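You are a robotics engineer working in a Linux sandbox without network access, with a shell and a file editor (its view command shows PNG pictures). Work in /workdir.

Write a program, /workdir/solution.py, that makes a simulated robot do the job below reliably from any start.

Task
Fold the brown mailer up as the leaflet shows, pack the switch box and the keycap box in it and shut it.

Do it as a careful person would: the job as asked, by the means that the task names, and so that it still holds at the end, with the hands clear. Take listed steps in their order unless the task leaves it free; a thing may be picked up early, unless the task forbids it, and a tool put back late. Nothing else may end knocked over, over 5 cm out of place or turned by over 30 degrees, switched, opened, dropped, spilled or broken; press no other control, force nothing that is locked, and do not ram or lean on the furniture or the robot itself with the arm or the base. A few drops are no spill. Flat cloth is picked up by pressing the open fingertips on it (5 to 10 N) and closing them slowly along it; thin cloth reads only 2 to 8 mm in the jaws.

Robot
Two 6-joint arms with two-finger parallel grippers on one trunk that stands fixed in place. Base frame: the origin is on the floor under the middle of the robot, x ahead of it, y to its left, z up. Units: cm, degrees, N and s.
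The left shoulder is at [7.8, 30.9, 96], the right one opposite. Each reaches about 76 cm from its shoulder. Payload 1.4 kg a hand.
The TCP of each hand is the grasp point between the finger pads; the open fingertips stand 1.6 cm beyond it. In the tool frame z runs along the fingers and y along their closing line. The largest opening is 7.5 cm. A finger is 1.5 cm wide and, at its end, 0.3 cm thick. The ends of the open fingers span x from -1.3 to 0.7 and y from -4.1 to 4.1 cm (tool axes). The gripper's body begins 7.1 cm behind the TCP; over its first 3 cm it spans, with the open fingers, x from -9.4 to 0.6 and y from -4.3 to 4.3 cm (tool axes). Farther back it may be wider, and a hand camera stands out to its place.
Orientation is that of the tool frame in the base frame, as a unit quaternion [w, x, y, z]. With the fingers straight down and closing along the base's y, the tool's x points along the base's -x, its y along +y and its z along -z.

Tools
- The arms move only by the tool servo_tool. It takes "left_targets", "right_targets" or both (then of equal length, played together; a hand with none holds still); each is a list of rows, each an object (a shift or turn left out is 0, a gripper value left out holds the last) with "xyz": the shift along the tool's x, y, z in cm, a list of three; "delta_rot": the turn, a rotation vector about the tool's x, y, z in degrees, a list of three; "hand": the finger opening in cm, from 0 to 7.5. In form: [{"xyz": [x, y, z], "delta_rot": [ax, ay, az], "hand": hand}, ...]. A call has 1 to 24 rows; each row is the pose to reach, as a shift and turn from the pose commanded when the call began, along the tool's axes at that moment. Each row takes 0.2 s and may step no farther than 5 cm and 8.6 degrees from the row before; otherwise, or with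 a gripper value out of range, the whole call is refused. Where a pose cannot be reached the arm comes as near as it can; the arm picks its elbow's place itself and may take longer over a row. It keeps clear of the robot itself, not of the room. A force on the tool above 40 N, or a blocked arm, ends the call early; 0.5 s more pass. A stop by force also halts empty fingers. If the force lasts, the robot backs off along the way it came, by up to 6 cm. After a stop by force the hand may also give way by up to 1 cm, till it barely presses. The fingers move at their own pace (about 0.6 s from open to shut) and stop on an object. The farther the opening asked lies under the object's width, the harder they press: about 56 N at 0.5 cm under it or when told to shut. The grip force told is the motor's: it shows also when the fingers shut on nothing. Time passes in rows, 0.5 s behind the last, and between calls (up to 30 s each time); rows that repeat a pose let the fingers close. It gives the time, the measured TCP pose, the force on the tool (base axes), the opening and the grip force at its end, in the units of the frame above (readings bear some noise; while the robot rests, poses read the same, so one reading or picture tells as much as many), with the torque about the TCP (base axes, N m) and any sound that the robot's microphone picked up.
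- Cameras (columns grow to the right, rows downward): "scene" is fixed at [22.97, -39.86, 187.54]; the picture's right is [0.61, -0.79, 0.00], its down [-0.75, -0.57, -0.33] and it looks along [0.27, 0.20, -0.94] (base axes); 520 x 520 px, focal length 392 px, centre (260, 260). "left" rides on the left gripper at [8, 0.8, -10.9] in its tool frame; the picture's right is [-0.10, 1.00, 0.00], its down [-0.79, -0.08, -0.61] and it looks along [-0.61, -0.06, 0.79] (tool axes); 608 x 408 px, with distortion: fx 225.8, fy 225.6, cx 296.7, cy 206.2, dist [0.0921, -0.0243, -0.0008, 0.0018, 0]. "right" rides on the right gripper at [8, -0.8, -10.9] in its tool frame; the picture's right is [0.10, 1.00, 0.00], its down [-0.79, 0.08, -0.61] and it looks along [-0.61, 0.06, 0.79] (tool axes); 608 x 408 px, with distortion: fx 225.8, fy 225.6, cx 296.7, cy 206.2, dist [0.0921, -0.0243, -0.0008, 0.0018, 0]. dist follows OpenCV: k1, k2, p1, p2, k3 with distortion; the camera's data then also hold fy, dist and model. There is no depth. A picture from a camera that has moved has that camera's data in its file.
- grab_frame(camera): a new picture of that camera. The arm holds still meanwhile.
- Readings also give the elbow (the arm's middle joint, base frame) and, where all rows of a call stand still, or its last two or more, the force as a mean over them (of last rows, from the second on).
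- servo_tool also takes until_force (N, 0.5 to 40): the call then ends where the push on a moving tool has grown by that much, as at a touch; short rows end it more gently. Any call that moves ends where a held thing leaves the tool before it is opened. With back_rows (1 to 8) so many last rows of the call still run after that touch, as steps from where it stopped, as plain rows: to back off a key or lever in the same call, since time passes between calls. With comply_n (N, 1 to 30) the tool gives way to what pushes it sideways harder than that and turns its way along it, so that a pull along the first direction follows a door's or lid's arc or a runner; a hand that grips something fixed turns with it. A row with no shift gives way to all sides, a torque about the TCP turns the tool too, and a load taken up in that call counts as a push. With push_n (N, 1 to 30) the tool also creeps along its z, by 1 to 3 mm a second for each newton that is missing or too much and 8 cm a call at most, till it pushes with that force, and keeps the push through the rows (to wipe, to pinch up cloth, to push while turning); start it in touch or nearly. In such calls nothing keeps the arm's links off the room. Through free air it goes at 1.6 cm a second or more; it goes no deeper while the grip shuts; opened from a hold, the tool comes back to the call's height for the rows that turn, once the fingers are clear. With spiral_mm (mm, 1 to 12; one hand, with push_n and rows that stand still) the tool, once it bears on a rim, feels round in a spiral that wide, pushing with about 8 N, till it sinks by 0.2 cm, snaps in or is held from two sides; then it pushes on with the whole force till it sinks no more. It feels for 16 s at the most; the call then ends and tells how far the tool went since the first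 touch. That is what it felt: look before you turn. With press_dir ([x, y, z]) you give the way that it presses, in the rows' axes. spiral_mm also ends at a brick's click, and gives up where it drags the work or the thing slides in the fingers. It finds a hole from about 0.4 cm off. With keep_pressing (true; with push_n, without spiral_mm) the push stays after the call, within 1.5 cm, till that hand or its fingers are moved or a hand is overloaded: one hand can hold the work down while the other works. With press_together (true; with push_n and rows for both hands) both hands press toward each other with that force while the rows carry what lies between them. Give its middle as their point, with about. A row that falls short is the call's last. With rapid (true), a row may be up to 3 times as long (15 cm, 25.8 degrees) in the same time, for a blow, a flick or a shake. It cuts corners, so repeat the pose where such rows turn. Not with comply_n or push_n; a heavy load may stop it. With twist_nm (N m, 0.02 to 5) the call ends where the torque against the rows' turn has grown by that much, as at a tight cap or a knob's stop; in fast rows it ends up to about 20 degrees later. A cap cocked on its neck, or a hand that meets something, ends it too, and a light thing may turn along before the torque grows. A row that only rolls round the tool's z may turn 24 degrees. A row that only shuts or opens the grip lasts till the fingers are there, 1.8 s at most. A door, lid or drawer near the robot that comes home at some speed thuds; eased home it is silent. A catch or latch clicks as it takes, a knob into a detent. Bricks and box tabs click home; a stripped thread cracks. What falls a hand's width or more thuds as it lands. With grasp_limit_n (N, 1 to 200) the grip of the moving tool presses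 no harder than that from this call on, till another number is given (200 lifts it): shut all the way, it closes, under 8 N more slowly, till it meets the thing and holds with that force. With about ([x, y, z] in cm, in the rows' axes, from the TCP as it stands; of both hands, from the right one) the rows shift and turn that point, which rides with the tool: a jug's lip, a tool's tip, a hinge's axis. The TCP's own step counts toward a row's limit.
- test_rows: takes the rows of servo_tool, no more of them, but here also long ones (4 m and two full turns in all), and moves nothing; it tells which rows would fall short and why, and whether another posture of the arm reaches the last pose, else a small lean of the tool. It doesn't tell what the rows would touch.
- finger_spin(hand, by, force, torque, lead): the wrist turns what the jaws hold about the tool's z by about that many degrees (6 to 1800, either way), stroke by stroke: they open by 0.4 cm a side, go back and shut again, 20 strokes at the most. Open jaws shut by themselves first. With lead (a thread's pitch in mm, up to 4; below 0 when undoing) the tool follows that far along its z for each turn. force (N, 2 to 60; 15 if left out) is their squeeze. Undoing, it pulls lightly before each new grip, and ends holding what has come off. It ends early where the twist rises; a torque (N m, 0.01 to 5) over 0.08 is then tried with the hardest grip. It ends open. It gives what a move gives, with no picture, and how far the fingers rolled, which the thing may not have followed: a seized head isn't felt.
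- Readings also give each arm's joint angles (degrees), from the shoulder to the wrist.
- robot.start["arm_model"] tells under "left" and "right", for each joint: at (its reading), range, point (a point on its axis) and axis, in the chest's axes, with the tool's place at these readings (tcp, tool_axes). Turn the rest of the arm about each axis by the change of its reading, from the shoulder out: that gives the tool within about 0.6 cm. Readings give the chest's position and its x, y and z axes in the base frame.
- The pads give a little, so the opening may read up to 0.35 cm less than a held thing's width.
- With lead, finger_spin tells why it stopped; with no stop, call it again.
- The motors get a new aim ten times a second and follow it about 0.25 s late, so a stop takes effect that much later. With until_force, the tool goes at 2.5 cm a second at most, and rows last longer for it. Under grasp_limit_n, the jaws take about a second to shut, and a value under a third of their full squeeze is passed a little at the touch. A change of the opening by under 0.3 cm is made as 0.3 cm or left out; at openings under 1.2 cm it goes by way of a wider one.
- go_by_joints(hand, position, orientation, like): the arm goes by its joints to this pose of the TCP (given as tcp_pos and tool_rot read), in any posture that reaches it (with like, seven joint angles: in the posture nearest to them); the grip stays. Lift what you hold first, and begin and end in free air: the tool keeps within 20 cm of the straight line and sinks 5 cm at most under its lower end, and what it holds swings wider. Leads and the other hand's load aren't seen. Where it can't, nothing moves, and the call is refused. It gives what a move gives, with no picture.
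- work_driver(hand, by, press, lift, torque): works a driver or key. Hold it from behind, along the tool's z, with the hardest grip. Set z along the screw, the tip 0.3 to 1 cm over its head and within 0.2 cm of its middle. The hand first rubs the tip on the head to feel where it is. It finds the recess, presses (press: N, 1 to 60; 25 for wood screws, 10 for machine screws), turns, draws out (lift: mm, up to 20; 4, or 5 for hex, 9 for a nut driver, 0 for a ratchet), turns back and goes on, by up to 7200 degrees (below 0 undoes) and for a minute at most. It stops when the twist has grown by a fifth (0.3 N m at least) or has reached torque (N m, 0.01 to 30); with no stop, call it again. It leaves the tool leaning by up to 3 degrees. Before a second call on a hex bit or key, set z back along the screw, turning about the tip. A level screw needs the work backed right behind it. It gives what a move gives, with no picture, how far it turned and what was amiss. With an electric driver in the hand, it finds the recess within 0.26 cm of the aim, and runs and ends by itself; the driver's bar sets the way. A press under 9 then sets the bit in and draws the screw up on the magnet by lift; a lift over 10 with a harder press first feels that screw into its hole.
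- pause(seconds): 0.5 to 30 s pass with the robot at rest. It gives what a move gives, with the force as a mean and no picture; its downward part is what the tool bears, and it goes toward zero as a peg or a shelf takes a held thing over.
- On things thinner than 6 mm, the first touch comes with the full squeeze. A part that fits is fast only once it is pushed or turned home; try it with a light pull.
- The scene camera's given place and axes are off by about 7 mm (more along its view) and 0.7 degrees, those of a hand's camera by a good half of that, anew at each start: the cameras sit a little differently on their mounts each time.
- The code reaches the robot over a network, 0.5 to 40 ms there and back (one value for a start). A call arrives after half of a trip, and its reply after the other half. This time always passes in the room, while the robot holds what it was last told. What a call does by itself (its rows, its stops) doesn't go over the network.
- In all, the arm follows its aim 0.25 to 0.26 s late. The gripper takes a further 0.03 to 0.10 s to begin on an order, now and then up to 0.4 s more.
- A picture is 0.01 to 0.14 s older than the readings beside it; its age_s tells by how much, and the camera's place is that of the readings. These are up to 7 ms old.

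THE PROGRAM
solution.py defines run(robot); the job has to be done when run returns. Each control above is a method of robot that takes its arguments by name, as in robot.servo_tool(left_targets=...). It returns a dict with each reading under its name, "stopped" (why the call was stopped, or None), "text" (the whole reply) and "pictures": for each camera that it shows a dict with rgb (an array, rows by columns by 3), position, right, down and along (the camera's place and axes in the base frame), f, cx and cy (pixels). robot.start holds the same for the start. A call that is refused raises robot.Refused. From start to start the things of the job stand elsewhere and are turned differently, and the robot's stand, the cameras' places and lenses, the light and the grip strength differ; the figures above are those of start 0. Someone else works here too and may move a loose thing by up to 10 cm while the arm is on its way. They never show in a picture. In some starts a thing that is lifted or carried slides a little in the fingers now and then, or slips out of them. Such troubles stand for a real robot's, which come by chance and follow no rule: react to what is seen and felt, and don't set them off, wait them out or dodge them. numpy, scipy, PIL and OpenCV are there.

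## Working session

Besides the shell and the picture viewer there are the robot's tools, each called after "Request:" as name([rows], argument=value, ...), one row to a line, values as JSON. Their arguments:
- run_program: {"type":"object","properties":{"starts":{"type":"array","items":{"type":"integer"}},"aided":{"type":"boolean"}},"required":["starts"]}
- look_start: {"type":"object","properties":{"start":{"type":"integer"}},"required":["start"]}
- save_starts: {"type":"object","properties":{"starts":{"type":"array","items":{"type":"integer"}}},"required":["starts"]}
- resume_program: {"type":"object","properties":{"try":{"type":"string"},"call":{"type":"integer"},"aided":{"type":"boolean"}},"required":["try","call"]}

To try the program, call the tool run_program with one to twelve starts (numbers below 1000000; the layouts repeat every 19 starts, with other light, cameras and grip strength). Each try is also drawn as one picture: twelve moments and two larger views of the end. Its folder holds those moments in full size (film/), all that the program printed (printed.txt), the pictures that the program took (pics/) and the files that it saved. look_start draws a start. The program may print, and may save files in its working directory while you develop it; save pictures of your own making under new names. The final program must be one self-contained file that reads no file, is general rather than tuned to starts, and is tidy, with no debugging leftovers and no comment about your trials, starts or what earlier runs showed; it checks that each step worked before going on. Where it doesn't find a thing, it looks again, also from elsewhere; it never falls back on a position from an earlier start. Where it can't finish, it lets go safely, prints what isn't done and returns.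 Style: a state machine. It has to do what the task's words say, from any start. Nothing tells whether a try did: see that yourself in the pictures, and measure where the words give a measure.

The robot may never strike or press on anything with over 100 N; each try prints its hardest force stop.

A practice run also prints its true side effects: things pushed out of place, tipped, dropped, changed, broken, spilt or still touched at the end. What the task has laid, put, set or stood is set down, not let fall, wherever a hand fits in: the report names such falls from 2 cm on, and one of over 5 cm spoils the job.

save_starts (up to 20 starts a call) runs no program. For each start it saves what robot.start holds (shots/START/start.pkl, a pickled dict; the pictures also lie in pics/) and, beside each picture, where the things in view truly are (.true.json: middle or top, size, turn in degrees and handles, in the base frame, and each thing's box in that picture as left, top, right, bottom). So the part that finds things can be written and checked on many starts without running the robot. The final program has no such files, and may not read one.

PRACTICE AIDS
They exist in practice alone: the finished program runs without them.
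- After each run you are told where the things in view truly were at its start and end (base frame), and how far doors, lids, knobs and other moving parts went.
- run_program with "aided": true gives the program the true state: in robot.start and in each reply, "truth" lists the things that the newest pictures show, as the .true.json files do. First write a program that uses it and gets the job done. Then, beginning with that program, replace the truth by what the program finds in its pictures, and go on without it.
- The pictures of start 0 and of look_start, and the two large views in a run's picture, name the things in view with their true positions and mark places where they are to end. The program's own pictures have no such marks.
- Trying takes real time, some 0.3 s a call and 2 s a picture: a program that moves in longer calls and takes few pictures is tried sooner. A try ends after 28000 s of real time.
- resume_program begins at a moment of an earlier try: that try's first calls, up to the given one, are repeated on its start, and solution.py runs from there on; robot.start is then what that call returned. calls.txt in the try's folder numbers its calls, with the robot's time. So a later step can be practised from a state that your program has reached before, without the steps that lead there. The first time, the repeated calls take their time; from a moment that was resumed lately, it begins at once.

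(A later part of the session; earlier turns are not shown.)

```bash
cd /workdir; wc -l src/*.py; cat src/a_motion.py src/b_model.py
```

```text
  265 src/a_motion.py
  138 src/b_model.py
  326 src/c_vision.py
  120 src/d_hand.py
  866 src/e_job.py
 1715 total
import numpy as np
import cv2

HANDS = ("left", "right")
UP = np.array([0.0, 0.0, 1.0])
TIP = 1.4            # from the TCP to the fingertips, cm


# ---------------------------------------------------------------- geometry

def vec(*a):
    return np.array(a, float)


def unit(v):
    v = np.asarray(v, float)
    return v / np.linalg.norm(v)


def exp_rot(v):
    return cv2.Rodrigues(np.asarray(v, float))[0]


def log_rot(R):
    w = 0.5 * vec(R[2, 1] - R[1, 2], R[0, 2] - R[2, 0], R[1, 0] - R[0, 1])
    s, c = np.linalg.norm(w), 0.5 * (np.trace(R) - 1)
    if s < 1e-5:
        return w if c > 0 else cv2.Rodrigues(R)[0].ravel()
    return w * np.arctan2(s, c) / s


def rot(axis, deg):
    return exp_rot(unit(axis) * np.radians(deg))


def square(R):
    u, _, vt = np.linalg.svd(R)
    return u @ vt


def quat_matrix(q):
    w, x, y, z = unit(q)
    return np.array([[1 - 2 * (y * y + z * z), 2 * (x * y - w * z), 2 * (x * z + w * y)],
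                     [2 * (x * y + w * z), 1 - 2 * (x * x + z * z), 2 * (y * z - w * x)],
                     [2 * (x * z - w * y), 2 * (y * z + w * x), 1 - 2 * (x * x + y * y)]])


def heading(deg):
    return vec(np.cos(np.radians(deg)), np.sin(np.radians(deg)), 0)


def wrap(deg):
    return (deg + 180) % 360 - 180


def lean(toward, deg, yaw):
    """Tool axes: upright with the camera looking along yaw, then the fingers swung by deg toward a heading."""
    upright = np.column_stack([-heading(yaw), heading(yaw + 90), -UP])
    return rot(heading(toward - 90), deg) @ upright


class Aim:
    """A fingertip pose, with the jaw opening and the force that the tip is to exert."""

    def __init__(self, p, R, grip=None, force=(0, 0, 0)):
        self.p, self.R, self.grip, self.force = np.array(p, float), R, grip, np.array(force, float)

    def toward(self, other, s):
        R = self.R @ exp_rot(s * log_rot(self.R.T @ other.R))
        return Aim(self.p + s * (other.p - self.p), R, other.grip, self.force + s * (other.force - self.force))

    def shifted(self, d, grip=None, force=(0, 0, 0)):
        return Aim(self.p + d, self.R, grip, force)


# ---------------------------------------------------------------- arms

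class Blocked(Exception):
    """A move ended early."""


class Slipped(Blocked):
    """A move ended because the jaws lost what they held."""


class Arm:
    """One arm: kinematics, calibration, and aims that make up for the joints' friction and softness."""

    PLAY = np.radians([0.26, 0.12, 0.55, 0.45, 0.42, 0.38])     # lag of a moving joint behind its aim
    SAG = np.radians([0, 0.27, -0.1, 0, 0, 0])
    STIFFNESS = vec(80, 80, 80, 10, 10, 10) * 100               # N cm / rad
    JOINTS = [0, 1, 3, 4, 5, 6]

    def __init__(self, name, start):
        model, k = start["arm_model"][name], self.JOINTS
        chest = np.array(start["chest position"], float)
        self.name = name
        self.home = np.radians(model["at"])[k]
        self.limits = np.radians(model["range"])[k]
        self.points = np.array(model["point"])[k] + chest
        self.axes = np.array([unit(a) for a in np.array(model["axis"])[k]])
        self.R0 = square(np.array(model["tool_axes"]).T)
        self.p0 = np.array(model["tcp"]) + chest + TIP * self.R0[:, 2]
        self.offset = np.zeros(6)        # true joint angles less the read ones
        self.read(start)
        self.resync()

    def fk(self, q):
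        """Fingertip place, tool axes and Jacobian."""
        R, t, points, axes = np.eye(3), np.zeros(3), np.empty((6, 3)), np.empty((6, 3))
        for i in range(6):
            points[i], axes[i] = R @ self.points[i] + t, R @ self.axes[i]
            r = exp_rot(self.axes[i] * (q[i] - self.home[i]))
            t, R = t + R @ (self.points[i] - r @ self.points[i]), R @ r
        p = R @ self.p0 + t
        return p, R @ self.R0, np.vstack([np.cross(axes, p - points).T, axes.T])

    def ik(self, p, R, q, margin=0.0):
        """Joint angles nearest to a pose, and what is left of the error; the tip's place goes before its axes."""
        weight = vec(1, 1, 1, 6, 6, 6)
        low, high = self.limits[:, 0] + margin, self.limits[:, 1] - margin
        low[2] += 3 * margin
        for _ in range(40):
            here, axes, J = self.fk(q)
            e, J = weight * np.r_[p - here, log_rot(R @ axes.T)], weight[:, None] * J
            step = np.linalg.solve(J.T @ J + 0.3 * np.eye(6), J.T @ e)
            free = ~((q <= low) & (step < 0) | (q >= high) & (step > 0))
            if not free.all():
                J = J * free
                step = np.linalg.solve(J.T @ J + 0.3 * np.eye(6), J.T @ e)
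            q = np.clip(q + step * min(1.0, 0.4 / (np.abs(step).max() + 1e-12)), low, high)
            if np.abs(step).max() < 1e-4:
                break
        return q, np.linalg.norm(e)

    def read(self, reply):
        n = self.name
        R = quat_matrix(reply[n + "_tool_rot"])
        self.reading = (np.array(reply[n + "_tcp_pos"], float), R)
        self.q = self.ik(self.reading[0] + TIP * R[:, 2], R, np.radians(reply[n + "_joint angles"])[self.JOINTS], -0.05)[0]
        self.gap = reply[n + "_finger_gap"]
        self.force = np.array(reply[n + "_ft_force"], float)

    def pose(self):
        """Where the fingertips truly are."""
        return Aim(*self.fk(self.q + self.offset)[:2])

    def resync(self):
        self.sent, self.slack = self.reading, False          # slack: a stop of the other arm has voided this one's aim
        self.goal, self.q_goal = self.pose(), self.q.copy()
        self.lead, self.nudge, self.effort = np.zeros(6), np.zeros(6), np.zeros(6)

    def command(self, aim):
        """The TCP pose to send so that the fingertips get to aim."""
        q = self.ik(aim.p, aim.R, self.q_goal + self.offset, np.radians(5))[0] - self.offset
        step = q - self.q_goal
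        self.lead = np.clip(self.lead + 6 * step / np.radians(0.5), -1, 1)
        self.nudge *= np.exp(-np.abs(step) / np.radians(2))
        self.goal, self.q_goal, self.slack = aim, q, False
        _, R, J = self.fk(q)
        shoulder = vec(0, 1, 0, 0, 0, 0) * np.radians(abs(J[2, 1] - np.cross(J[3:, 1], 13 * R[:, 2])[2]))
        q = q + self.lead * (self.PLAY + 0.019 * shoulder) + self.SAG - 0.01 * shoulder
        q = q + self.nudge + self.effort + J[:3].T @ aim.force / self.STIFFNESS
        p, R, _ = self.fk(np.clip(q, self.limits[:, 0] + 0.03, self.limits[:, 1] - 0.03))
        return p - TIP * R[:, 2], R

    def miss(self):
        return self.fk(self.q_goal + self.offset)[0] - self.pose().p

    def correct(self):
        """Lean each joint's aim toward what is left of its error."""
        J = self.fk(self.q_goal)[2] * vec(1, 1, 1, 12, 12, 12)[:, None]
        e = np.linalg.solve(J.T @ J + 60 * np.eye(6), J.T @ J @ (self.q_goal - self.q))
        off = np.abs(e) > np.radians(0.1)
        gain = np.interp(self.lead * np.sign(e), [-0.7, 0.5, 0.7], [-0.5, 0, 0.8])      # a joint that turns back overshoots
        self.nudge = np.clip(self.nudge + gain * e * off, -0.05, 0.05)
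        self.lead = np.where(off, np.sign(e), self.lead)

    def strain(self, most):
        """Push harder toward the aim, by no more than so many newtons."""
        levers = np.maximum(np.linalg.norm(self.fk(self.q_goal)[2][:3], axis=0), 6)
        effort = self.effort + 0.9 * (self.q_goal - self.q)
        self.effort = np.clip(effort, -most * levers / self.STIFFNESS, most * levers / self.STIFFNESS)


class Rig:
    """Both arms, moved along paths of fingertip aims."""

    def __init__(self, robot):
        self.robot, self.reply, self.heard = robot, robot.start, ""
        self.arms = {h: Arm(h, robot.start) for h in HANDS}

    def take(self, reply):
        self.reply = reply
        self.heard += " ".join(line for line in reply["text"].split("\n") if "click" in line or "thud" in line)
        for arm in self.arms.values():
            arm.read(reply)

    def move(self, paths, speed=18.0, **options):
        """Play the hands' paths together, point by point; speed in cm/s."""
        paths = {**{h: arm.goal for h, arm in self.arms.items() if arm.slack}, **paths}
        paths = {h: p if isinstance(p, list) else [p] for h, p in paths.items()}
        rows = {h: [] for h in paths}
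        for k in range(max(map(len, paths.values()))):
            legs = {h: (self.arms[h].goal, p[min(k, len(p) - 1)]) for h, p in paths.items()}
            count = max(max(np.linalg.norm(b.p - a.p) / (0.2 * speed), np.linalg.norm(log_rot(a.R.T @ b.R)) / 0.11,
                            np.linalg.norm(b.force - a.force) / 2.0, 1) for a, b in legs.values())
            count = int(np.ceil(count - 1e-6))
            for i in range(1, count + 1):
                for h, (a, b) in legs.items():
                    rows[h].append((*self.arms[h].command(a.toward(b, i / count)), b.grip))
        self.send(rows, options)

    def send(self, rows, options):
        rows = self.subdivide(rows)
        for first in range(0, len(next(iter(rows.values()))), 24):
            targets = {}
            for h, line in rows.items():
                p0, R0 = self.arms[h].sent
                targets[h + "_targets"] = [
                    {"xyz": (R0.T @ (p - p0)).tolist(), "delta_rot": np.degrees(log_rot(R0.T @ R)).tolist(),
                     **({} if grip is None else {"hand": float(grip)})} for p, R, grip in line[first:first + 24]]
                self.arms[h].sent = line[first:first + 24][-1][:2]
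            self.take(self.robot.servo_tool(**targets, **options))
            if self.reply["stopped"] or "out of reach" in self.reply["text"]:
                for h, arm in self.arms.items():
                    if h in rows and (h + " hand" in self.reply["text"] or not arm.goal.force.any()):
                        arm.resync()
                    elif self.reply["stopped"]:
                        arm.sent, arm.slack = arm.reading, True
                why = self.reply["stopped"] or next(line for line in self.reply["text"].split("\n") if "out of reach" in line)
                raise (Slipped if "left the tool" in why else Blocked)(why)

    def subdivide(self, rows):
        """Split the rows that step farther than the servo allows."""
        last = {h: Aim(*self.arms[h].sent) for h in rows}
        out = {h: [] for h in rows}
        for step in zip(*rows.values()):
            aims = {h: Aim(*row) for h, row in zip(rows, step)}
            count = int(1 + max(max(np.linalg.norm(a.p - last[h].p) / 4.7, np.linalg.norm(log_rot(last[h].R.T @ a.R)) / 0.14)
                                for h, a in aims.items()))
            for h, a in aims.items():
                out[h] += [(b.p, b.R, b.grip) for b in (last[h].toward(a, (i + 1) / count) for i in range(count))]
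            last = aims
        return out

    def settle(self, hands, within=0.2, tries=3):
        """Bring the hands onto their aims by what the readings tell."""
        for _ in range(tries):
            off = [self.arms[h] for h in hands if np.linalg.norm(self.arms[h].miss()) > within]
            if not off:
                break
            for arm in off:
                arm.correct()
            self.move({arm.name: arm.goal for arm in off})

    def anchor(self, hand):
        """In free air, give the servo an absolute aim; rows count from it."""
        try:
            reply = self.robot.go_by_joints(hand=hand, position=self.reply[hand + "_tcp_pos"],
                                            orientation=self.reply[hand + "_tool_rot"], like=self.reply[hand + "_joint angles"])
        except self.robot.Refused:
            return
        self.arms[hand].resync()
        self.take(reply)


# ---------------------------------------------------------------- the mailer and the boxes

TABLE = 74.0         # height of the table top
BOARD = 0.3          # thickness of the card
MID = BOARD / 2


def whole(half):
    return half + [(u, -v) for u, v in half[::-1] if v]


def cut_blank():
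    """The flat blank's panels as name: (parent, point on the crease, direction away from it, outline).

    u runs from the floor's middle toward the lid and v to the left; a name's last sign tells the side.
    """
    panels = {
        "floor": (None, (0, 0), (1, 0), whole([(-5.15, 8.85), (5.15, 8.85)])),
        "front": ("floor", (-5.15, 0), (-1, 0), whole([(-9.9, 0), (-10.2, 0.7), (-10.9, 1), (-10.9, 8.5), (-5.15, 8.5)])),
        "back": ("floor", (5.15, 0), (1, 0), whole([(5.15, 8.5), (11, 8.5)])),
        "lid": ("back", (11, 0), (1, 0), whole([(11, 7.75), (20.93, 7.75)])),
        "flap": ("lid", (20.93, 0), (1, 0), whole([(20.93, 7.3), (24.5, 7.2), (25.6, 6.7), (26.05, 5.7)])),
    }
    ear = [(5.5, 8.5), (5.5, 13), (5.8, 13.3), (9.2, 13.3), (10.75, 11), (10.75, 8.5)]
    wing = [(11.2, 7.75), (11.9, 9.6), (13.5, 11.3), (15.8, 12.65), (18.3, 12.65), (20.2, 7.75)]
    for s, tag in ((1, "+"), (-1, "-")):
        for name, parent, crease, outline in (
                ("front_ear", "front", 8.5, [(-u, v) for u, v in ear]),
                ("back_ear", "back", 8.5, ear),
                ("wing", "lid", 7.75, wing),
                ("outer", "floor", 8.85, [(-5.15, 8.85), (-5.15, 14.62), (5.15, 14.62), (5.15, 8.85)]),
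                ("top", "outer" + tag, 14.62, [(-4.8, 14.62), (-4.8, 15.32), (4.8, 15.32), (4.8, 14.62)]),
                ("inner", "top" + tag, 15.32, [(-4.75, 15.32), (-4.75, 20.95), (4.75, 20.95), (4.75, 15.32)])):
            panels[name + tag] = (parent, (0, s * crease), (0, s), [(u, s * v) for u, v in outline])
    return panels


PANELS = cut_blank()
NAMES = list(PANELS)
CREASES = NAMES[1:]


SIDE = ("outer", "top", "inner")
SIDE_SHAPES = np.array([(0, 0, 0), (35, 5, 5), (46, 24, 28), (48, 41, 65), (85, 55, 85), (90, 75, 104)])      # in which a loose side may rest


def lineage(name):
    """The creases that carry a panel."""
    return [] if name == "floor" else [name] + lineage(PANELS[name][0])


def panel_raster():
    """The flat blank at ten cells to the cm, each cell holding its panel's number."""
    raster = np.full((600, 600), -1, np.int32)
    for k, name in enumerate(NAMES):
        cv2.fillPoly(raster, [np.int32(np.round(np.array(PANELS[name][3])[:, ::-1] * 10 + 300))], k)
    return raster


RASTER = panel_raster()


def panel_at(uv):
    cell = np.clip(uv * 10 + 300.5, 0, 599).astype(int)
    return RASTER[cell[..., 0], cell[..., 1]]


def rim_samples():
    """Points along the panels' outlines: place, outward normal, panel, and the crease they lie on (or -1)."""
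    rows = []
    for k, name in enumerate(NAMES):
        outline = np.array(PANELS[name][3], float)
        for a, b in zip(outline, np.roll(outline, -1, 0)):
            count, d = int(np.linalg.norm(b - a) / 0.5), unit(b - a)
            n = vec(d[1], -d[0]) * (1 if panel_at((a + b) / 2 + 0.2 * vec(-d[1], d[0])) == k else -1)
            for i in range(count if count > 1 else 0):
                p = a + (b - a) * (i + 0.5) / count
                other = panel_at(p + 0.16 * n)
                joined = other >= 0 and (PANELS[name][0] == NAMES[other] or PANELS[NAMES[other]][0] == name)
                rows.append((*p, *n, k, max(k, other) if joined else -1))
    rows = np.array(rows)
    return rows[:, :2], rows[:, 2:4], rows[:, 4].astype(int), rows[:, 5].astype(int)


RIM, RIM_NORMAL, RIM_PANEL, RIM_CREASE = rim_samples()


class Mailer:
    """Where the mailer's floor lies, and how far each crease is folded."""

    def __init__(self, x, y, yaw):
        self.pose = vec(x, y, yaw)
        self.fold = dict.fromkeys(CREASES, 0.0)
        self.doubt = {}                  # how far off the angle of each crease that has been worked may be

    def frames(self, **fold):
        """For each panel the turn and shift that take it from the flat blank to its place, in the floor's axes."""
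        frames = {"floor": (np.eye(3), np.zeros(3))}
        for name in CREASES:
            parent, pivot, away, _ = PANELS[name]
            R, t = frames[parent]
            r = exp_rot(np.radians(fold.get(name, self.fold[name])) * vec(away[1], -away[0], 0))
            pivot = vec(*pivot, MID)
            frames[name] = (R @ r, t + R @ (pivot - r @ pivot))
        return frames

    def place(self):
        return rot(UP, self.pose[2]), vec(*self.pose[:2], TABLE)

    def placed(self):
        """The panels' turns and the shifts of their middle planes, in the base frame."""
        R0, t0 = self.place()
        R, t = map(np.array, zip(*self.frames().values()))
        return R0 @ R, (t + MID * R[:, :, 2]) @ R0.T + t0

    def polygons(self):
        return [np.array(PANELS[name][3]) @ R[:, :2].T + t for name, R, t in zip(NAMES, *self.placed())]


class Box:
    """One of the things to pack; pose is its middle and the heading of its length."""

    HEIGHT = 1.7

    def __init__(self, name, length, width, colour):
        self.name, self.length, self.width, self.colour = name, length, width, colour
        self.pose, self.base, self.packed = None, TABLE, False

    def fits(self, gap):
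        """Whether jaws that read this gap hold the box across its width."""
        return abs(gap - self.width + 0.1) < 0.45

    def corners(self, pose):
        along, across = self.length / 2 * heading(pose[2]), self.width / 2 * heading(pose[2] + 90)
        return np.array([vec(*pose[:2], self.base + z) + a * along + b * across
                         for z in (0, self.HEIGHT) for a, b in ((1, 1), (1, -1), (-1, -1), (-1, 1))])
```

```bash
cd /workdir; cat src/c_vision.py src/d_hand.py
```

```text
# ---------------------------------------------------------------- pictures

FINGER = np.array([(x, y, -h) for h, far, thick in ((-0.3, -0.9, 0.4), (2.5, -2.9, 0.9), (5.2, -5.6, 1.9), (7, -9.6, 2.7), (8, -9.6, 2.7))
                   for x in (far, 0.9) for y in (-0.2, thick)])
HAND_BLOCKS = [np.array([(x, y, z) for x in xs for y in ys for z in zs], float) for xs, ys, zs in (
    ((-9.8, 1.0), (-4.9, 4.9), (-10.8, -7.6)), ((-8.5, -0.5), (-4, 4), (-25, -10.5)), ((0, 9.8), (-2.2, 2.2), (-14.5, -11)))]
WIDE = (30, 25, 20, 14, 10, 7, 5, 4, 3)       # how far edges are sought, in pixels, round by round
CELLS = np.dstack([*np.meshgrid(np.arange(100.0), np.arange(-60, 61.0), indexing="ij"), np.full((100, 121), TABLE)])


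def climb(score, x, steps, halvings):
    """A local best of score, by steps along each axis that halve when none gains."""
    x, best = np.array(x, float), score(x)
    for scale in 0.5 ** np.arange(halvings + 1):
        for _ in range(12):
            value, k = max((score(x + d), k) for k, d in enumerate(scale * np.vstack([steps, -steps])))
            if value <= best:
                break
            best, x = value, x + scale * np.vstack([steps, -steps])[k]
    return best, x


class View:
    """A hand camera's picture, undistorted and turned into colour maps, with the camera's pose."""

    def __init__(self, eye, picture, arms):
        self.eye, self.f, self.centre = eye, picture["f"], vec(picture["cx"], picture["cy"])
        self.q = eye.joints(picture)
        self.R, self.t, _ = eye.pose(self.q)
        lens = np.array([[self.f, 0, self.centre[0]], [0, picture.get("fy", self.f), self.centre[1]], [0, 0, 1]])
        plain = lens.copy()
        plain[1, 1] = self.f
        self.shape = picture["rgb"].shape[:2]
        warp = cv2.initUndistortRectifyMap(lens, np.array(picture.get("dist", np.zeros(5)), float), None, plain,
                                           self.shape[::-1], cv2.CV_32FC1)
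        rgb = cv2.remap(np.float32(picture["rgb"]), *warp, cv2.INTER_LINEAR, borderMode=cv2.BORDER_REPLICATE)
        known = (warp[0] > 1) & (warp[0] < self.shape[1] - 2) & (warp[1] > 1) & (warp[1] < self.shape[0] - 2)
        self.open = known = known & ~self.robot_mask(arms)
        log = np.log(cv2.GaussianBlur(rgb, (0, 0), 0.8) + 6)
        tint = np.dstack([log[..., 0] - log[..., 1], log[..., 1] - log[..., 2]])
        self.light = log[..., 1] - np.percentile(log[known, 1], 75)
        if eye.grey is None:
            eye.grey = self.table_tint(tint, known)
        self.red, self.yellow = np.float32(tint - eye.grey).transpose(2, 0, 1)
        self.brown = 1.7 * self.red + 2.56 * self.yellow             # 0 on the table, 1 on the card
        other = np.abs(0.83 * self.red - 0.55 * self.yellow) > 0.11 + 0.04 * np.abs(self.brown)
        boxes = cv2.morphologyEx(np.uint8(self.coloured("yellow") | self.coloured("purple")), cv2.MORPH_OPEN, np.ones((3, 3), np.uint8))
        self.known = known & ((self.light > -0.9) | (self.brown > 0.6) | other) & (cv2.dilate(boxes, np.ones((5, 5), np.uint8)) == 0)
        self.card = np.float32(np.where(other | (self.brown > 3), 0, np.clip(self.brown, 0, 1)))
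        self.table = (np.abs(self.brown) < 0.4) & ~other & (self.light > -0.6)
        self.layers = np.dstack([self.card, self.light, self.known]).astype(np.float32)
        self.votes = np.clip(4 * self.card - 2.4, -1, 1) * self.known
        rows, columns = np.indices(self.shape)
        ground = self.on_plane(np.dstack([columns, rows]), TABLE)
        self.votes[(ground[..., 0] < 33) & (self.votes > 0)] = 0         # the wooden floor is as brown as the card
        self.votes = np.float32(self.votes[::2, ::2])

    def project(self, points):
        c = (points - self.t) @ self.R
        return self.centre + self.f * c[..., :2] / np.maximum(c[..., 2:], np.maximum(0.5, 0.1 * np.abs(c[..., :2]).max(-1, keepdims=True)))

    def on_plane(self, pixels, z):
        """Where the pixels' rays meet a level plane; rays that don't, end far off."""
        rays = np.concatenate([(pixels - self.centre) / self.f, np.ones_like(pixels[..., :1])], -1) @ self.R.T
        return self.t + rays * (z - self.t[2]) / np.minimum(rays[..., 2:], -0.01)

    def sample(self, image, points):
        """The image at the points (an array of rows); 0 outside it."""
        pixels = np.float32(self.project(points))
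        return cv2.remap(np.float32(image), pixels[..., 0], pixels[..., 1], cv2.INTER_LINEAR)

    def hull(self, points, mask=None):
        mask = np.zeros(self.shape, np.uint8) if mask is None else mask
        if ((points - self.t) @ self.R[:, 2]).max() > 1:
            cv2.fillConvexPoly(mask, cv2.convexHull(np.int32(np.round(8 * self.project(points)))), 1, shift=3)
        return mask

    def robot_mask(self, arms):
        mask = np.zeros(self.shape, np.uint8)
        for arm in arms.values():
            own = arm is self.eye.arm
            tip = arm.pose()
            for part in [(FINGER + (0, arm.gap / 2, 0)) * (1, s, 1) for s in (1, -1)] + HAND_BLOCKS[:1 if own else 3]:
                self.hull(part @ tip.R.T + tip.p, mask)
        return cv2.dilate(mask, np.ones((7, 7), np.uint8)) > 0

    def table_tint(self, tint, known):
        """The colour of the bare table, taken as the greyest third of what lies around the work."""
        grid = np.dstack(np.meshgrid(np.arange(34, 72.0), np.arange(-24, 36.0), [TABLE]))
        tints = self.sample(tint, grid)[self.sample(known & (self.light > -0.6), grid) > 0.99]
        order = np.argsort(tints.sum(1))
        return np.median(tints[order[len(order) // 10:len(order) // 3]], 0)

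    def coloured(self, colour):
        if colour == "yellow":
            return self.open & (self.yellow > 0.65) & (self.red < 0.35 * self.yellow) & (self.red > -0.1)
        return self.open & (self.yellow < -0.16) & (self.red > 0.04)

    def overlap(self, polygons):
        """How much more card than other things the polygons cover."""
        mask = np.zeros(self.votes.shape, np.uint8)
        for polygon in polygons:
            cv2.fillPoly(mask, [np.int32(4 * self.project(polygon))], 1, shift=3)
        return cv2.mean(self.votes, mask)[0] * cv2.countNonZero(mask)


class Eye:
    """A hand's camera and how it truly sits on the hand."""

    def __init__(self, arm, picture):
        self.arm, self.grey, self.error = arm, None, np.zeros(6)
        p, R, _ = arm.fk(arm.q)
        self.mount = R.T @ self.axes(picture), R.T @ (picture["position"] - p)

    @staticmethod
    def axes(picture):
        return square(np.column_stack([picture["right"], picture["down"], picture["along"]]))

    def joints(self, picture):
        R = self.axes(picture) @ self.mount[0].T
        return self.arm.ik(picture["position"] - R @ self.mount[1], R, self.arm.q, -0.05)[0]

    def pose(self, q):
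        """The camera's axes and place, and how they change with the joints' offsets and the mount's error."""
        p, R, J = self.arm.fk(q + self.arm.offset)
        t = p + R @ (self.mount[1] + self.error[:3])
        J[:3] += np.cross(J[3:].T, t - p).T
        return R @ exp_rot(self.error[3:]) @ self.mount[0], t, np.hstack([J, np.kron(np.eye(2), R)])


def first_hit(R, t, eye, points):
    """How far the rays from the eye through the points go till they meet a panel."""
    origin = np.einsum("kji,kj->ki", R, eye - t)
    rays = points - eye
    rays = (rays / np.linalg.norm(rays, axis=1, keepdims=True)) @ R
    depth = -origin[:, 2:] / np.where(np.abs(rays[..., 2]) < 1e-6, 1e-6, rays[..., 2])
    hit = panel_at(origin[:, None, :2] + depth[..., None] * rays[..., :2]) == np.arange(len(R))[:, None]
    return np.where(hit & (depth > 0), depth, np.inf).min(0)


class Edges:
    """The mailer's edges as a view should show them, matched with the edges that it does show."""

    def __init__(self, mailer, view, reach):
        R, t = mailer.placed()
        facing = np.sign(np.einsum("ki,ki->k", R[:, :, 2], view.t - t))
        points = np.einsum("nij,nj->ni", R[RIM_PANEL], np.c_[RIM, MID * facing[RIM_PANEL]]) + t[RIM_PANEL]
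        outward = np.einsum("nij,nj->ni", R[RIM_PANEL, :, :2], RIM_NORMAL)
        along = np.cross(R[RIM_PANEL, :, 2], outward)
        distance = np.linalg.norm(points - view.t, axis=1)
        ray = (points - view.t) / distance[:, None]
        side = np.cross(along, ray)
        length = np.linalg.norm(side, axis=1) + 1e-6
        side *= (np.sign(np.einsum("ni,ni->n", side, outward)) / length)[:, None]
        bend = np.abs([90] + list(mailer.fold.values()) + [90])[RIM_CREASE]
        keep = (view.sample(view.known, points[None])[0] > 0) & (bend > 20)
        keep &= first_hit(R, t, view.t, points) > distance - np.where(RIM_CREASE < 0, 0.05, 0.3)
        self.weight = np.minimum(1, 0.5 * length * view.f / distance / 4)[keep]
        self.points, self.side, self.distance, self.panel = points[keep], side[keep], distance[keep], RIM_PANEL[keep]
        self.outline = np.isinf(first_hit(R, t, view.t, self.points + 0.5 * self.side))
        bulge = MID * (1.4 * side - facing[RIM_PANEL, None] * R[RIM_PANEL, :, 2])           # of a crease seen against the background
        self.points = self.points + bulge[keep] * (self.outline & (RIM_CREASE[keep] >= 0))[:, None]
        dark_cut = ((RIM_CREASE < 0) & (np.einsum("ni,ni->n", outward, ray) < -0.25))[keep]
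        self.offset, self.strength, self.clear = np.zeros((3, len(self.points)))
        if keep.any():
            self.match(view, reach, dark_cut)

    def match(self, view, reach, dark_cut):
        """Find the best step in the picture across each edge, within reach pixels."""
        steps = np.arange(-int(reach) - 3, int(reach) + 4.0)
        layers = view.sample(view.layers, self.points[:, None] + steps[:, None] * (self.side * self.distance[:, None] / view.f)[:, None])
        card, light, known = layers.transpose(2, 0, 1)
        known = (known[:, :-4] > 0.9) & (known[:, 4:] > 0.9)
        fade, drop = card[:, :-4] - card[:, 4:], light[:, :-4] - light[:, 4:]
        sharp = light[:, 1:-3] - light[:, 3:-1]
        inner = np.where(dark_cut[:, None], sharp, np.abs(sharp)) * 5 * np.minimum(card[:, :-4], card[:, 4:])
        rim = np.maximum(1.6 * fade + 0.3 * np.minimum(np.abs(drop), 1) * (fade > 0.15), dark_cut[:, None] * 2.5 * sharp * card[:, :-4])
        response = np.where(self.outline[:, None], rim, inner) * known
        steps = steps[2:-2]
        k = 1 + (np.tanh(response) * np.exp(-0.5 * (steps / reach) ** 2))[:, 1:-1].argmax(1)
        a, b, c = (response[np.arange(len(k)), k + i] for i in (-1, 0, 1))
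        self.offset = steps[k] + np.clip(0.5 * (a - c) / np.minimum(a - 2 * b + c, -1e-3), -1, 1)
        self.strength, self.clear = np.clip(b, 0, 1), known[:, len(steps) // 2]

    def score(self):
        return self.weight @ (self.strength - 0.35 * self.clear)


class Sight:
    """Finds the mailer and the boxes in the hands' pictures."""

    SPREAD = np.r_[np.radians([1, 1.2, 1.5, 2.5, 2.5, 2.5]), [0.4] * 3, np.radians([0.45] * 3)]    # of a calibration
    SWAY = np.r_[[0.12] * 3, np.radians([0.35] * 3)]                                             # of a camera's pose after it

    def __init__(self, rig):
        self.rig = rig
        self.eyes = {h: Eye(rig.arms[h], rig.robot.start["pictures"][h]) for h in HANDS}

    def view(self, hand):
        return View(self.eyes[hand], self.rig.robot.grab_frame(camera=hand)["pictures"][hand], self.rig.arms)

    def search(self, mailer, views, xs, ys, yaws):
        """The poses at which the mailer's outline covers the most card, the best first, from a grid of guesses."""
        trial = Mailer(0, 0, 0)
        trial.fold = mailer.fold
        shape = trial.polygons()

        def score(pose):
            R, t = rot(UP, pose[2]), vec(*pose[:2], 0)
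            polygons = [p @ R.T + t for p in shape]
            return sum(view.overlap(polygons) for view in views)
        seeds = [max(((x, y, yaw) for x in xs for y in ys), key=score) for yaw in yaws]
        found = sorted((climb(score, seed, np.diag([2.0, 2.0, 8.0]), 2) for seed in seeds), key=lambda f: -f[0])
        poses = []
        for _, pose in found:
            if all(np.abs(wrap(pose - other) / (2, 2, 8)).max() > 1 for other in poses):
                poses.append(pose)
        return poses

    def fit(self, mailer, views, slack, loose, reaches, sway=1.0, learn=False):
        """Draw the mailer's edges onto those seen, moving its pose, its loose creases and the cameras.

        slack is how far the pose may be off, and loose the same for creases; with learn the hands are calibrated too.
        Gives the share of the outline that was found.
        """
        creases, eyes = list(loose), list(self.eyes.values())
        own, size = 3 + len(creases), 3 + len(creases) + 6 * len(views) + 24 * learn
        spread = np.r_[slack, list(loose.values())]
        state = lambda: np.r_[mailer.pose, [mailer.fold[c] for c in creases]]
        prior = state()
        carried = np.array([[c in lineage(name) for c in creases] for name in NAMES], float).reshape(len(NAMES), -1)
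        for reach in reaches:
            H, g = np.zeros((size, size)), np.zeros(size)

            def add(columns, J, error, weight):
                H[np.ix_(columns, columns)] += J.T @ (J * weight[:, None])
                g[columns] += J.T @ (weight * error)
            add(np.arange(own), np.eye(own), prior - state(), spread ** -2.0)
            R, t = mailer.placed()
            found = seen = 0
            for i, view in enumerate(views):
                e, columns = Edges(mailer, view, reach), own + 6 * i + np.arange(6)
                pull = e.side * (view.f / e.distance)[:, None]
                J = [pull[:, 0], pull[:, 1], np.radians(np.cross(e.points - t[0], pull)[:, 2])]
                for j, crease in enumerate(creases):
                    k, (_, pivot, away, _) = NAMES.index(crease), PANELS[crease]
                    J.append(np.radians(np.cross(e.points - t[k] - R[k, :, :2] @ pivot, pull) @ R[k, :, :2] @ (away[1], -away[0]))
                             * carried[e.panel, j])
                J = np.column_stack(J + [-pull, -np.cross(e.points - view.t, pull)])
                weight = e.weight * (e.strength > 0.3) * e.strength * np.where(e.outline, 1, 0.5)
                weight /= (1 + (e.offset / (0.6 * reach)) ** 2) ** 2 * (4 + (0.4 * view.f / e.distance) ** 2)
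                add(np.r_[np.arange(own), columns], J, e.offset, weight)
                found += e.weight @ (e.outline * (e.strength > 0.4) * (np.abs(e.offset) < 1 + 0.25 * view.f / e.distance))
                seen += e.weight @ (e.outline * e.clear)
                axes, place, change = view.eye.pose(view.q)
                J = np.eye(6)
                if learn:
                    J, columns = np.hstack([J, -change]), np.r_[columns, size - 24 + 12 * eyes.index(view.eye) + np.arange(12)]
                add(columns, J, np.r_[place - view.t, log_rot(axes @ view.R.T)], (sway * self.SWAY) ** -2.0)
            if learn:
                add(np.arange(size - 24, size), np.eye(24), -np.concatenate([np.r_[eye.arm.offset, eye.error] for eye in eyes]),
                    np.tile(self.SPREAD, 2) ** -2.0)
            step = np.linalg.solve(H, g)
            mailer.pose = mailer.pose + step[:3]
            for crease, change in zip(creases, step[3:]):
                mailer.fold[crease] += change
            for view, twist in zip(views, step[own:].reshape(-1, 6)):
                view.t, view.R = view.t + twist[:3], exp_rot(twist[3:]) @ view.R
            if learn:
                for eye, change in zip(eyes, step[-24:].reshape(2, 12)):
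                    eye.arm.offset, eye.error = eye.arm.offset + change[:6], eye.error + change[6:]
        self.doubt = dict(zip(["x", "y", "yaw"] + creases, np.sqrt(np.diag(np.linalg.inv(H)))))
        return found / (seen + 10)

    def track(self, mailer, views, slack):
        """Follow the mailer from what is known of it; gives the share of its outline that was found."""
        for view in views:
            view.R, view.t, _ = view.eye.pose(view.q)
        self.fit(mailer, views, slack, {c: min(s, 8) for c, s in mailer.doubt.items()}, (16, 12, 8, 6))
        unsure = [c for c in CREASES if mailer.doubt.get(c, 0) > 8]
        for crease in unsure + [c for c in unsure if any(c in lineage(other)[1:] for other in unsure)]:
            self.scan(mailer, views, crease)
        return self.fit(mailer, views, slack, {c: min(s, 8) for c, s in mailer.doubt.items()}, (8, 6, 4, 3, 3))

    def scan(self, mailer, views, crease):
        """Try a crease at the angles that it may have, and keep the one that the pictures bear out."""
        if crease[:-1] == "outer":
            names = [name + crease[-1] for name in SIDE]
            trials = [(angles, 0) for a, b in zip(SIDE_SHAPES, SIDE_SHAPES[1:]) for angles in np.linspace(a, b, 10)]
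        else:
            names, guess, spread = [crease], mailer.fold[crease], mailer.doubt[crease]
            trials = [([guess + d], (d / spread) ** 2) for d in np.arange(-2.5 * spread, 2.5 * spread + 1, 4)]

        def score(trial):
            mailer.fold.update(zip(names, trial[0]))
            return sum(Edges(mailer, view, 4).score() for view in views) - trial[1]
        mailer.fold.update(zip(names, max(trials, key=score)[0]))

    def find_box(self, box, views):
        """The box's pose from the patch of its colour that fits its shape best, or None."""
        found = [(0.72, None)]
        for view in views:
            patches = cv2.morphologyEx(np.uint8(view.coloured(box.colour)), cv2.MORPH_OPEN, np.ones((2, 2), np.uint8))
            count, labels = cv2.connectedComponents(cv2.dilate(patches, np.ones((7, 7), np.uint8)))
            for k in range(1, count):
                pixels = np.argwhere((labels == k) & (patches > 0))[:, ::-1]
                middle = view.on_plane(pixels.mean(0), box.base + box.HEIGHT / 2)
                if len(pixels) < 60 or not (22 < middle[0] < 78 and abs(middle[1]) < 58):
                    continue
                patch = cv2.fillConvexPoly(np.zeros(view.shape, np.uint8), cv2.convexHull(np.int32(pixels)), 1)
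                shown = np.uint8(view.open)

                def score(pose):
                    shape = view.hull(box.corners(pose))
                    union = cv2.countNonZero((shape | patch) & shown) + 0.15 * cv2.countNonZero(shape & ~shown)
                    return cv2.countNonZero(shape & patch & shown) / union
                seed = max((vec(*middle[:2], yaw) for yaw in range(0, 180, 20)), key=score)
                found.append(climb(score, seed, np.diag([1.0, 1.0, 10.0]), 3))
        return max(found, key=lambda f: f[0])[1]

    def bare_table(self, views):
        """A map of the cells where the pictures show the table top."""
        votes = sum(view.sample(view.open * (view.table - 0.6 * ~view.table), CELLS) for view in views)
        return votes > 0.3


# ---------------------------------------------------------------- hands at work on the mailer

U, V = vec(1, 0, 0), vec(0, 1, 0)


class Setback(Exception):
    """A step didn't work; the hands are to let go and take stock."""


def polar(deg):
    return np.cos(np.radians(deg)), np.sin(np.radians(deg))


def slant(inward, forward):
    """Tool axes with the jaws closing across v, the fingers swung toward the mailer's middle and toward its lid."""
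    return rot(U, -inward) @ lean(0, forward, 0)


def crosswise(inward):
    """Tool axes with the jaws closing along u and the fingers swung toward the mailer's middle."""
    return lean(-90, inward, -90)


def by_finger(p, R, gap, finger, force=(0, 0, 0)):
    """The aim that puts the pad of one finger (+1 or -1 along the tool's y) at p."""
    return Aim(np.asarray(p) - finger * gap / 2 * R[:, 1], R, gap, force)


def backed(aim, distance):
    return Aim(aim.p - distance * aim.R[:, 2], aim.R, aim.grip)


def gripping(aim, grip, rows=4):
    """Rows that stand still while the jaws move."""
    return [Aim(aim.p, aim.R, grip, aim.force)] * rows


class Hand:
    """One hand, with aims in the mailer's frame as seen from its own side: for the right hand v is mirrored."""

    def __init__(self, name, rig, mailer):
        self.name, self.rig, self.arm, self.mailer = name, rig, rig.arms[name], mailer
        self.sign = 1 if name == "left" else -1
        self.mirror = np.diag([1.0, self.sign, 1.0])
        self.latched = False             # whether the side wall on this hand's side is locked
        self.holding = False             # whether the hand has stayed on the mailer
        self.box = None                  # the box that it has gripped

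    def mirrored(self, aim):
        m = self.mirror
        return Aim(m @ aim.p, m @ aim.R @ m, aim.grip, m @ aim.force)

    def world(self, aim):
        (R, t), aim = self.mailer.place(), self.mirrored(aim)
        return Aim(R @ aim.p + t, R @ aim.R, aim.grip, R @ aim.force)

    def local(self, aim):
        R, t = self.mailer.place()
        return self.mirrored(Aim(R.T @ (aim.p - t), R.T @ aim.R, aim.grip, R.T @ aim.force))

    def here(self):
        return self.local(self.arm.goal)

    def travel(self, *aims, speed=18.0, settle=False):
        """Move through aims given in the base frame."""
        self.rig.move({self.name: list(aims)}, speed)
        if settle:
            self.rig.settle([self.name])

    def go(self, *aims, **options):
        self.travel(*map(self.world, aims), **options)

    def knead(self, *aims, **options):
        """Like go, for moves in which the card may give way in the jaws."""
        for _ in range(3):
            try:
                return self.go(*aims, **options)
            except Slipped:
                aims = aims[-1:] * 3

    def push(self, *aims, speed=4.0, tries=1):
        """Move against resistance, and push harder where the hand falls short."""
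        self.knead(*aims, speed=speed)
        for _ in range(tries):
            if np.linalg.norm(self.arm.miss()) > 0.25:
                self.arm.strain(6)
                self.knead(aims[-1])

    def relax(self):
        self.arm.effort = np.zeros(6)

    def crease(self, name):
        return name if name in PANELS else name + ("+" if self.sign > 0 else "-")

    def angle(self, name):
        return self.mailer.fold[self.crease(name)]

    def expect(self, doubt, **fold):
        """Note the angles that creases should have now, give or take doubt."""
        for name, angle in fold.items():
            self.mailer.fold[self.crease(name)], self.mailer.doubt[self.crease(name)] = angle, doubt
            if not doubt:
                del self.mailer.doubt[self.crease(name)]

    def on(self, panel, u, v, w=0.0, **fold):
        """Where a point of the flat blank gets to, with some creases at other angles than now."""
        R, t = self.mailer.frames(**{self.crease(name): angle for name, angle in fold.items()})[self.crease(panel)]
        return self.mirror @ (R @ self.mirror @ vec(u, v, w) + t)

    def natural(self, p):
        """The tool axes that come easiest to the arm at a point on the table."""
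        x, y = p[0] - 8, p[1] - 31 * self.sign
        toward = np.degrees(np.arctan2(y, x))
        return lean(toward, np.interp(np.hypot(x, y), [36, 44, 66], [0, 8, 54]), toward)

    def reaches(self, aim):
        """Whether the arm gets to an aim in the base frame with room to spare in its joints."""
        return self.arm.ik(aim.p, aim.R, self.arm.q, np.radians(10))[1] < 0.3
```

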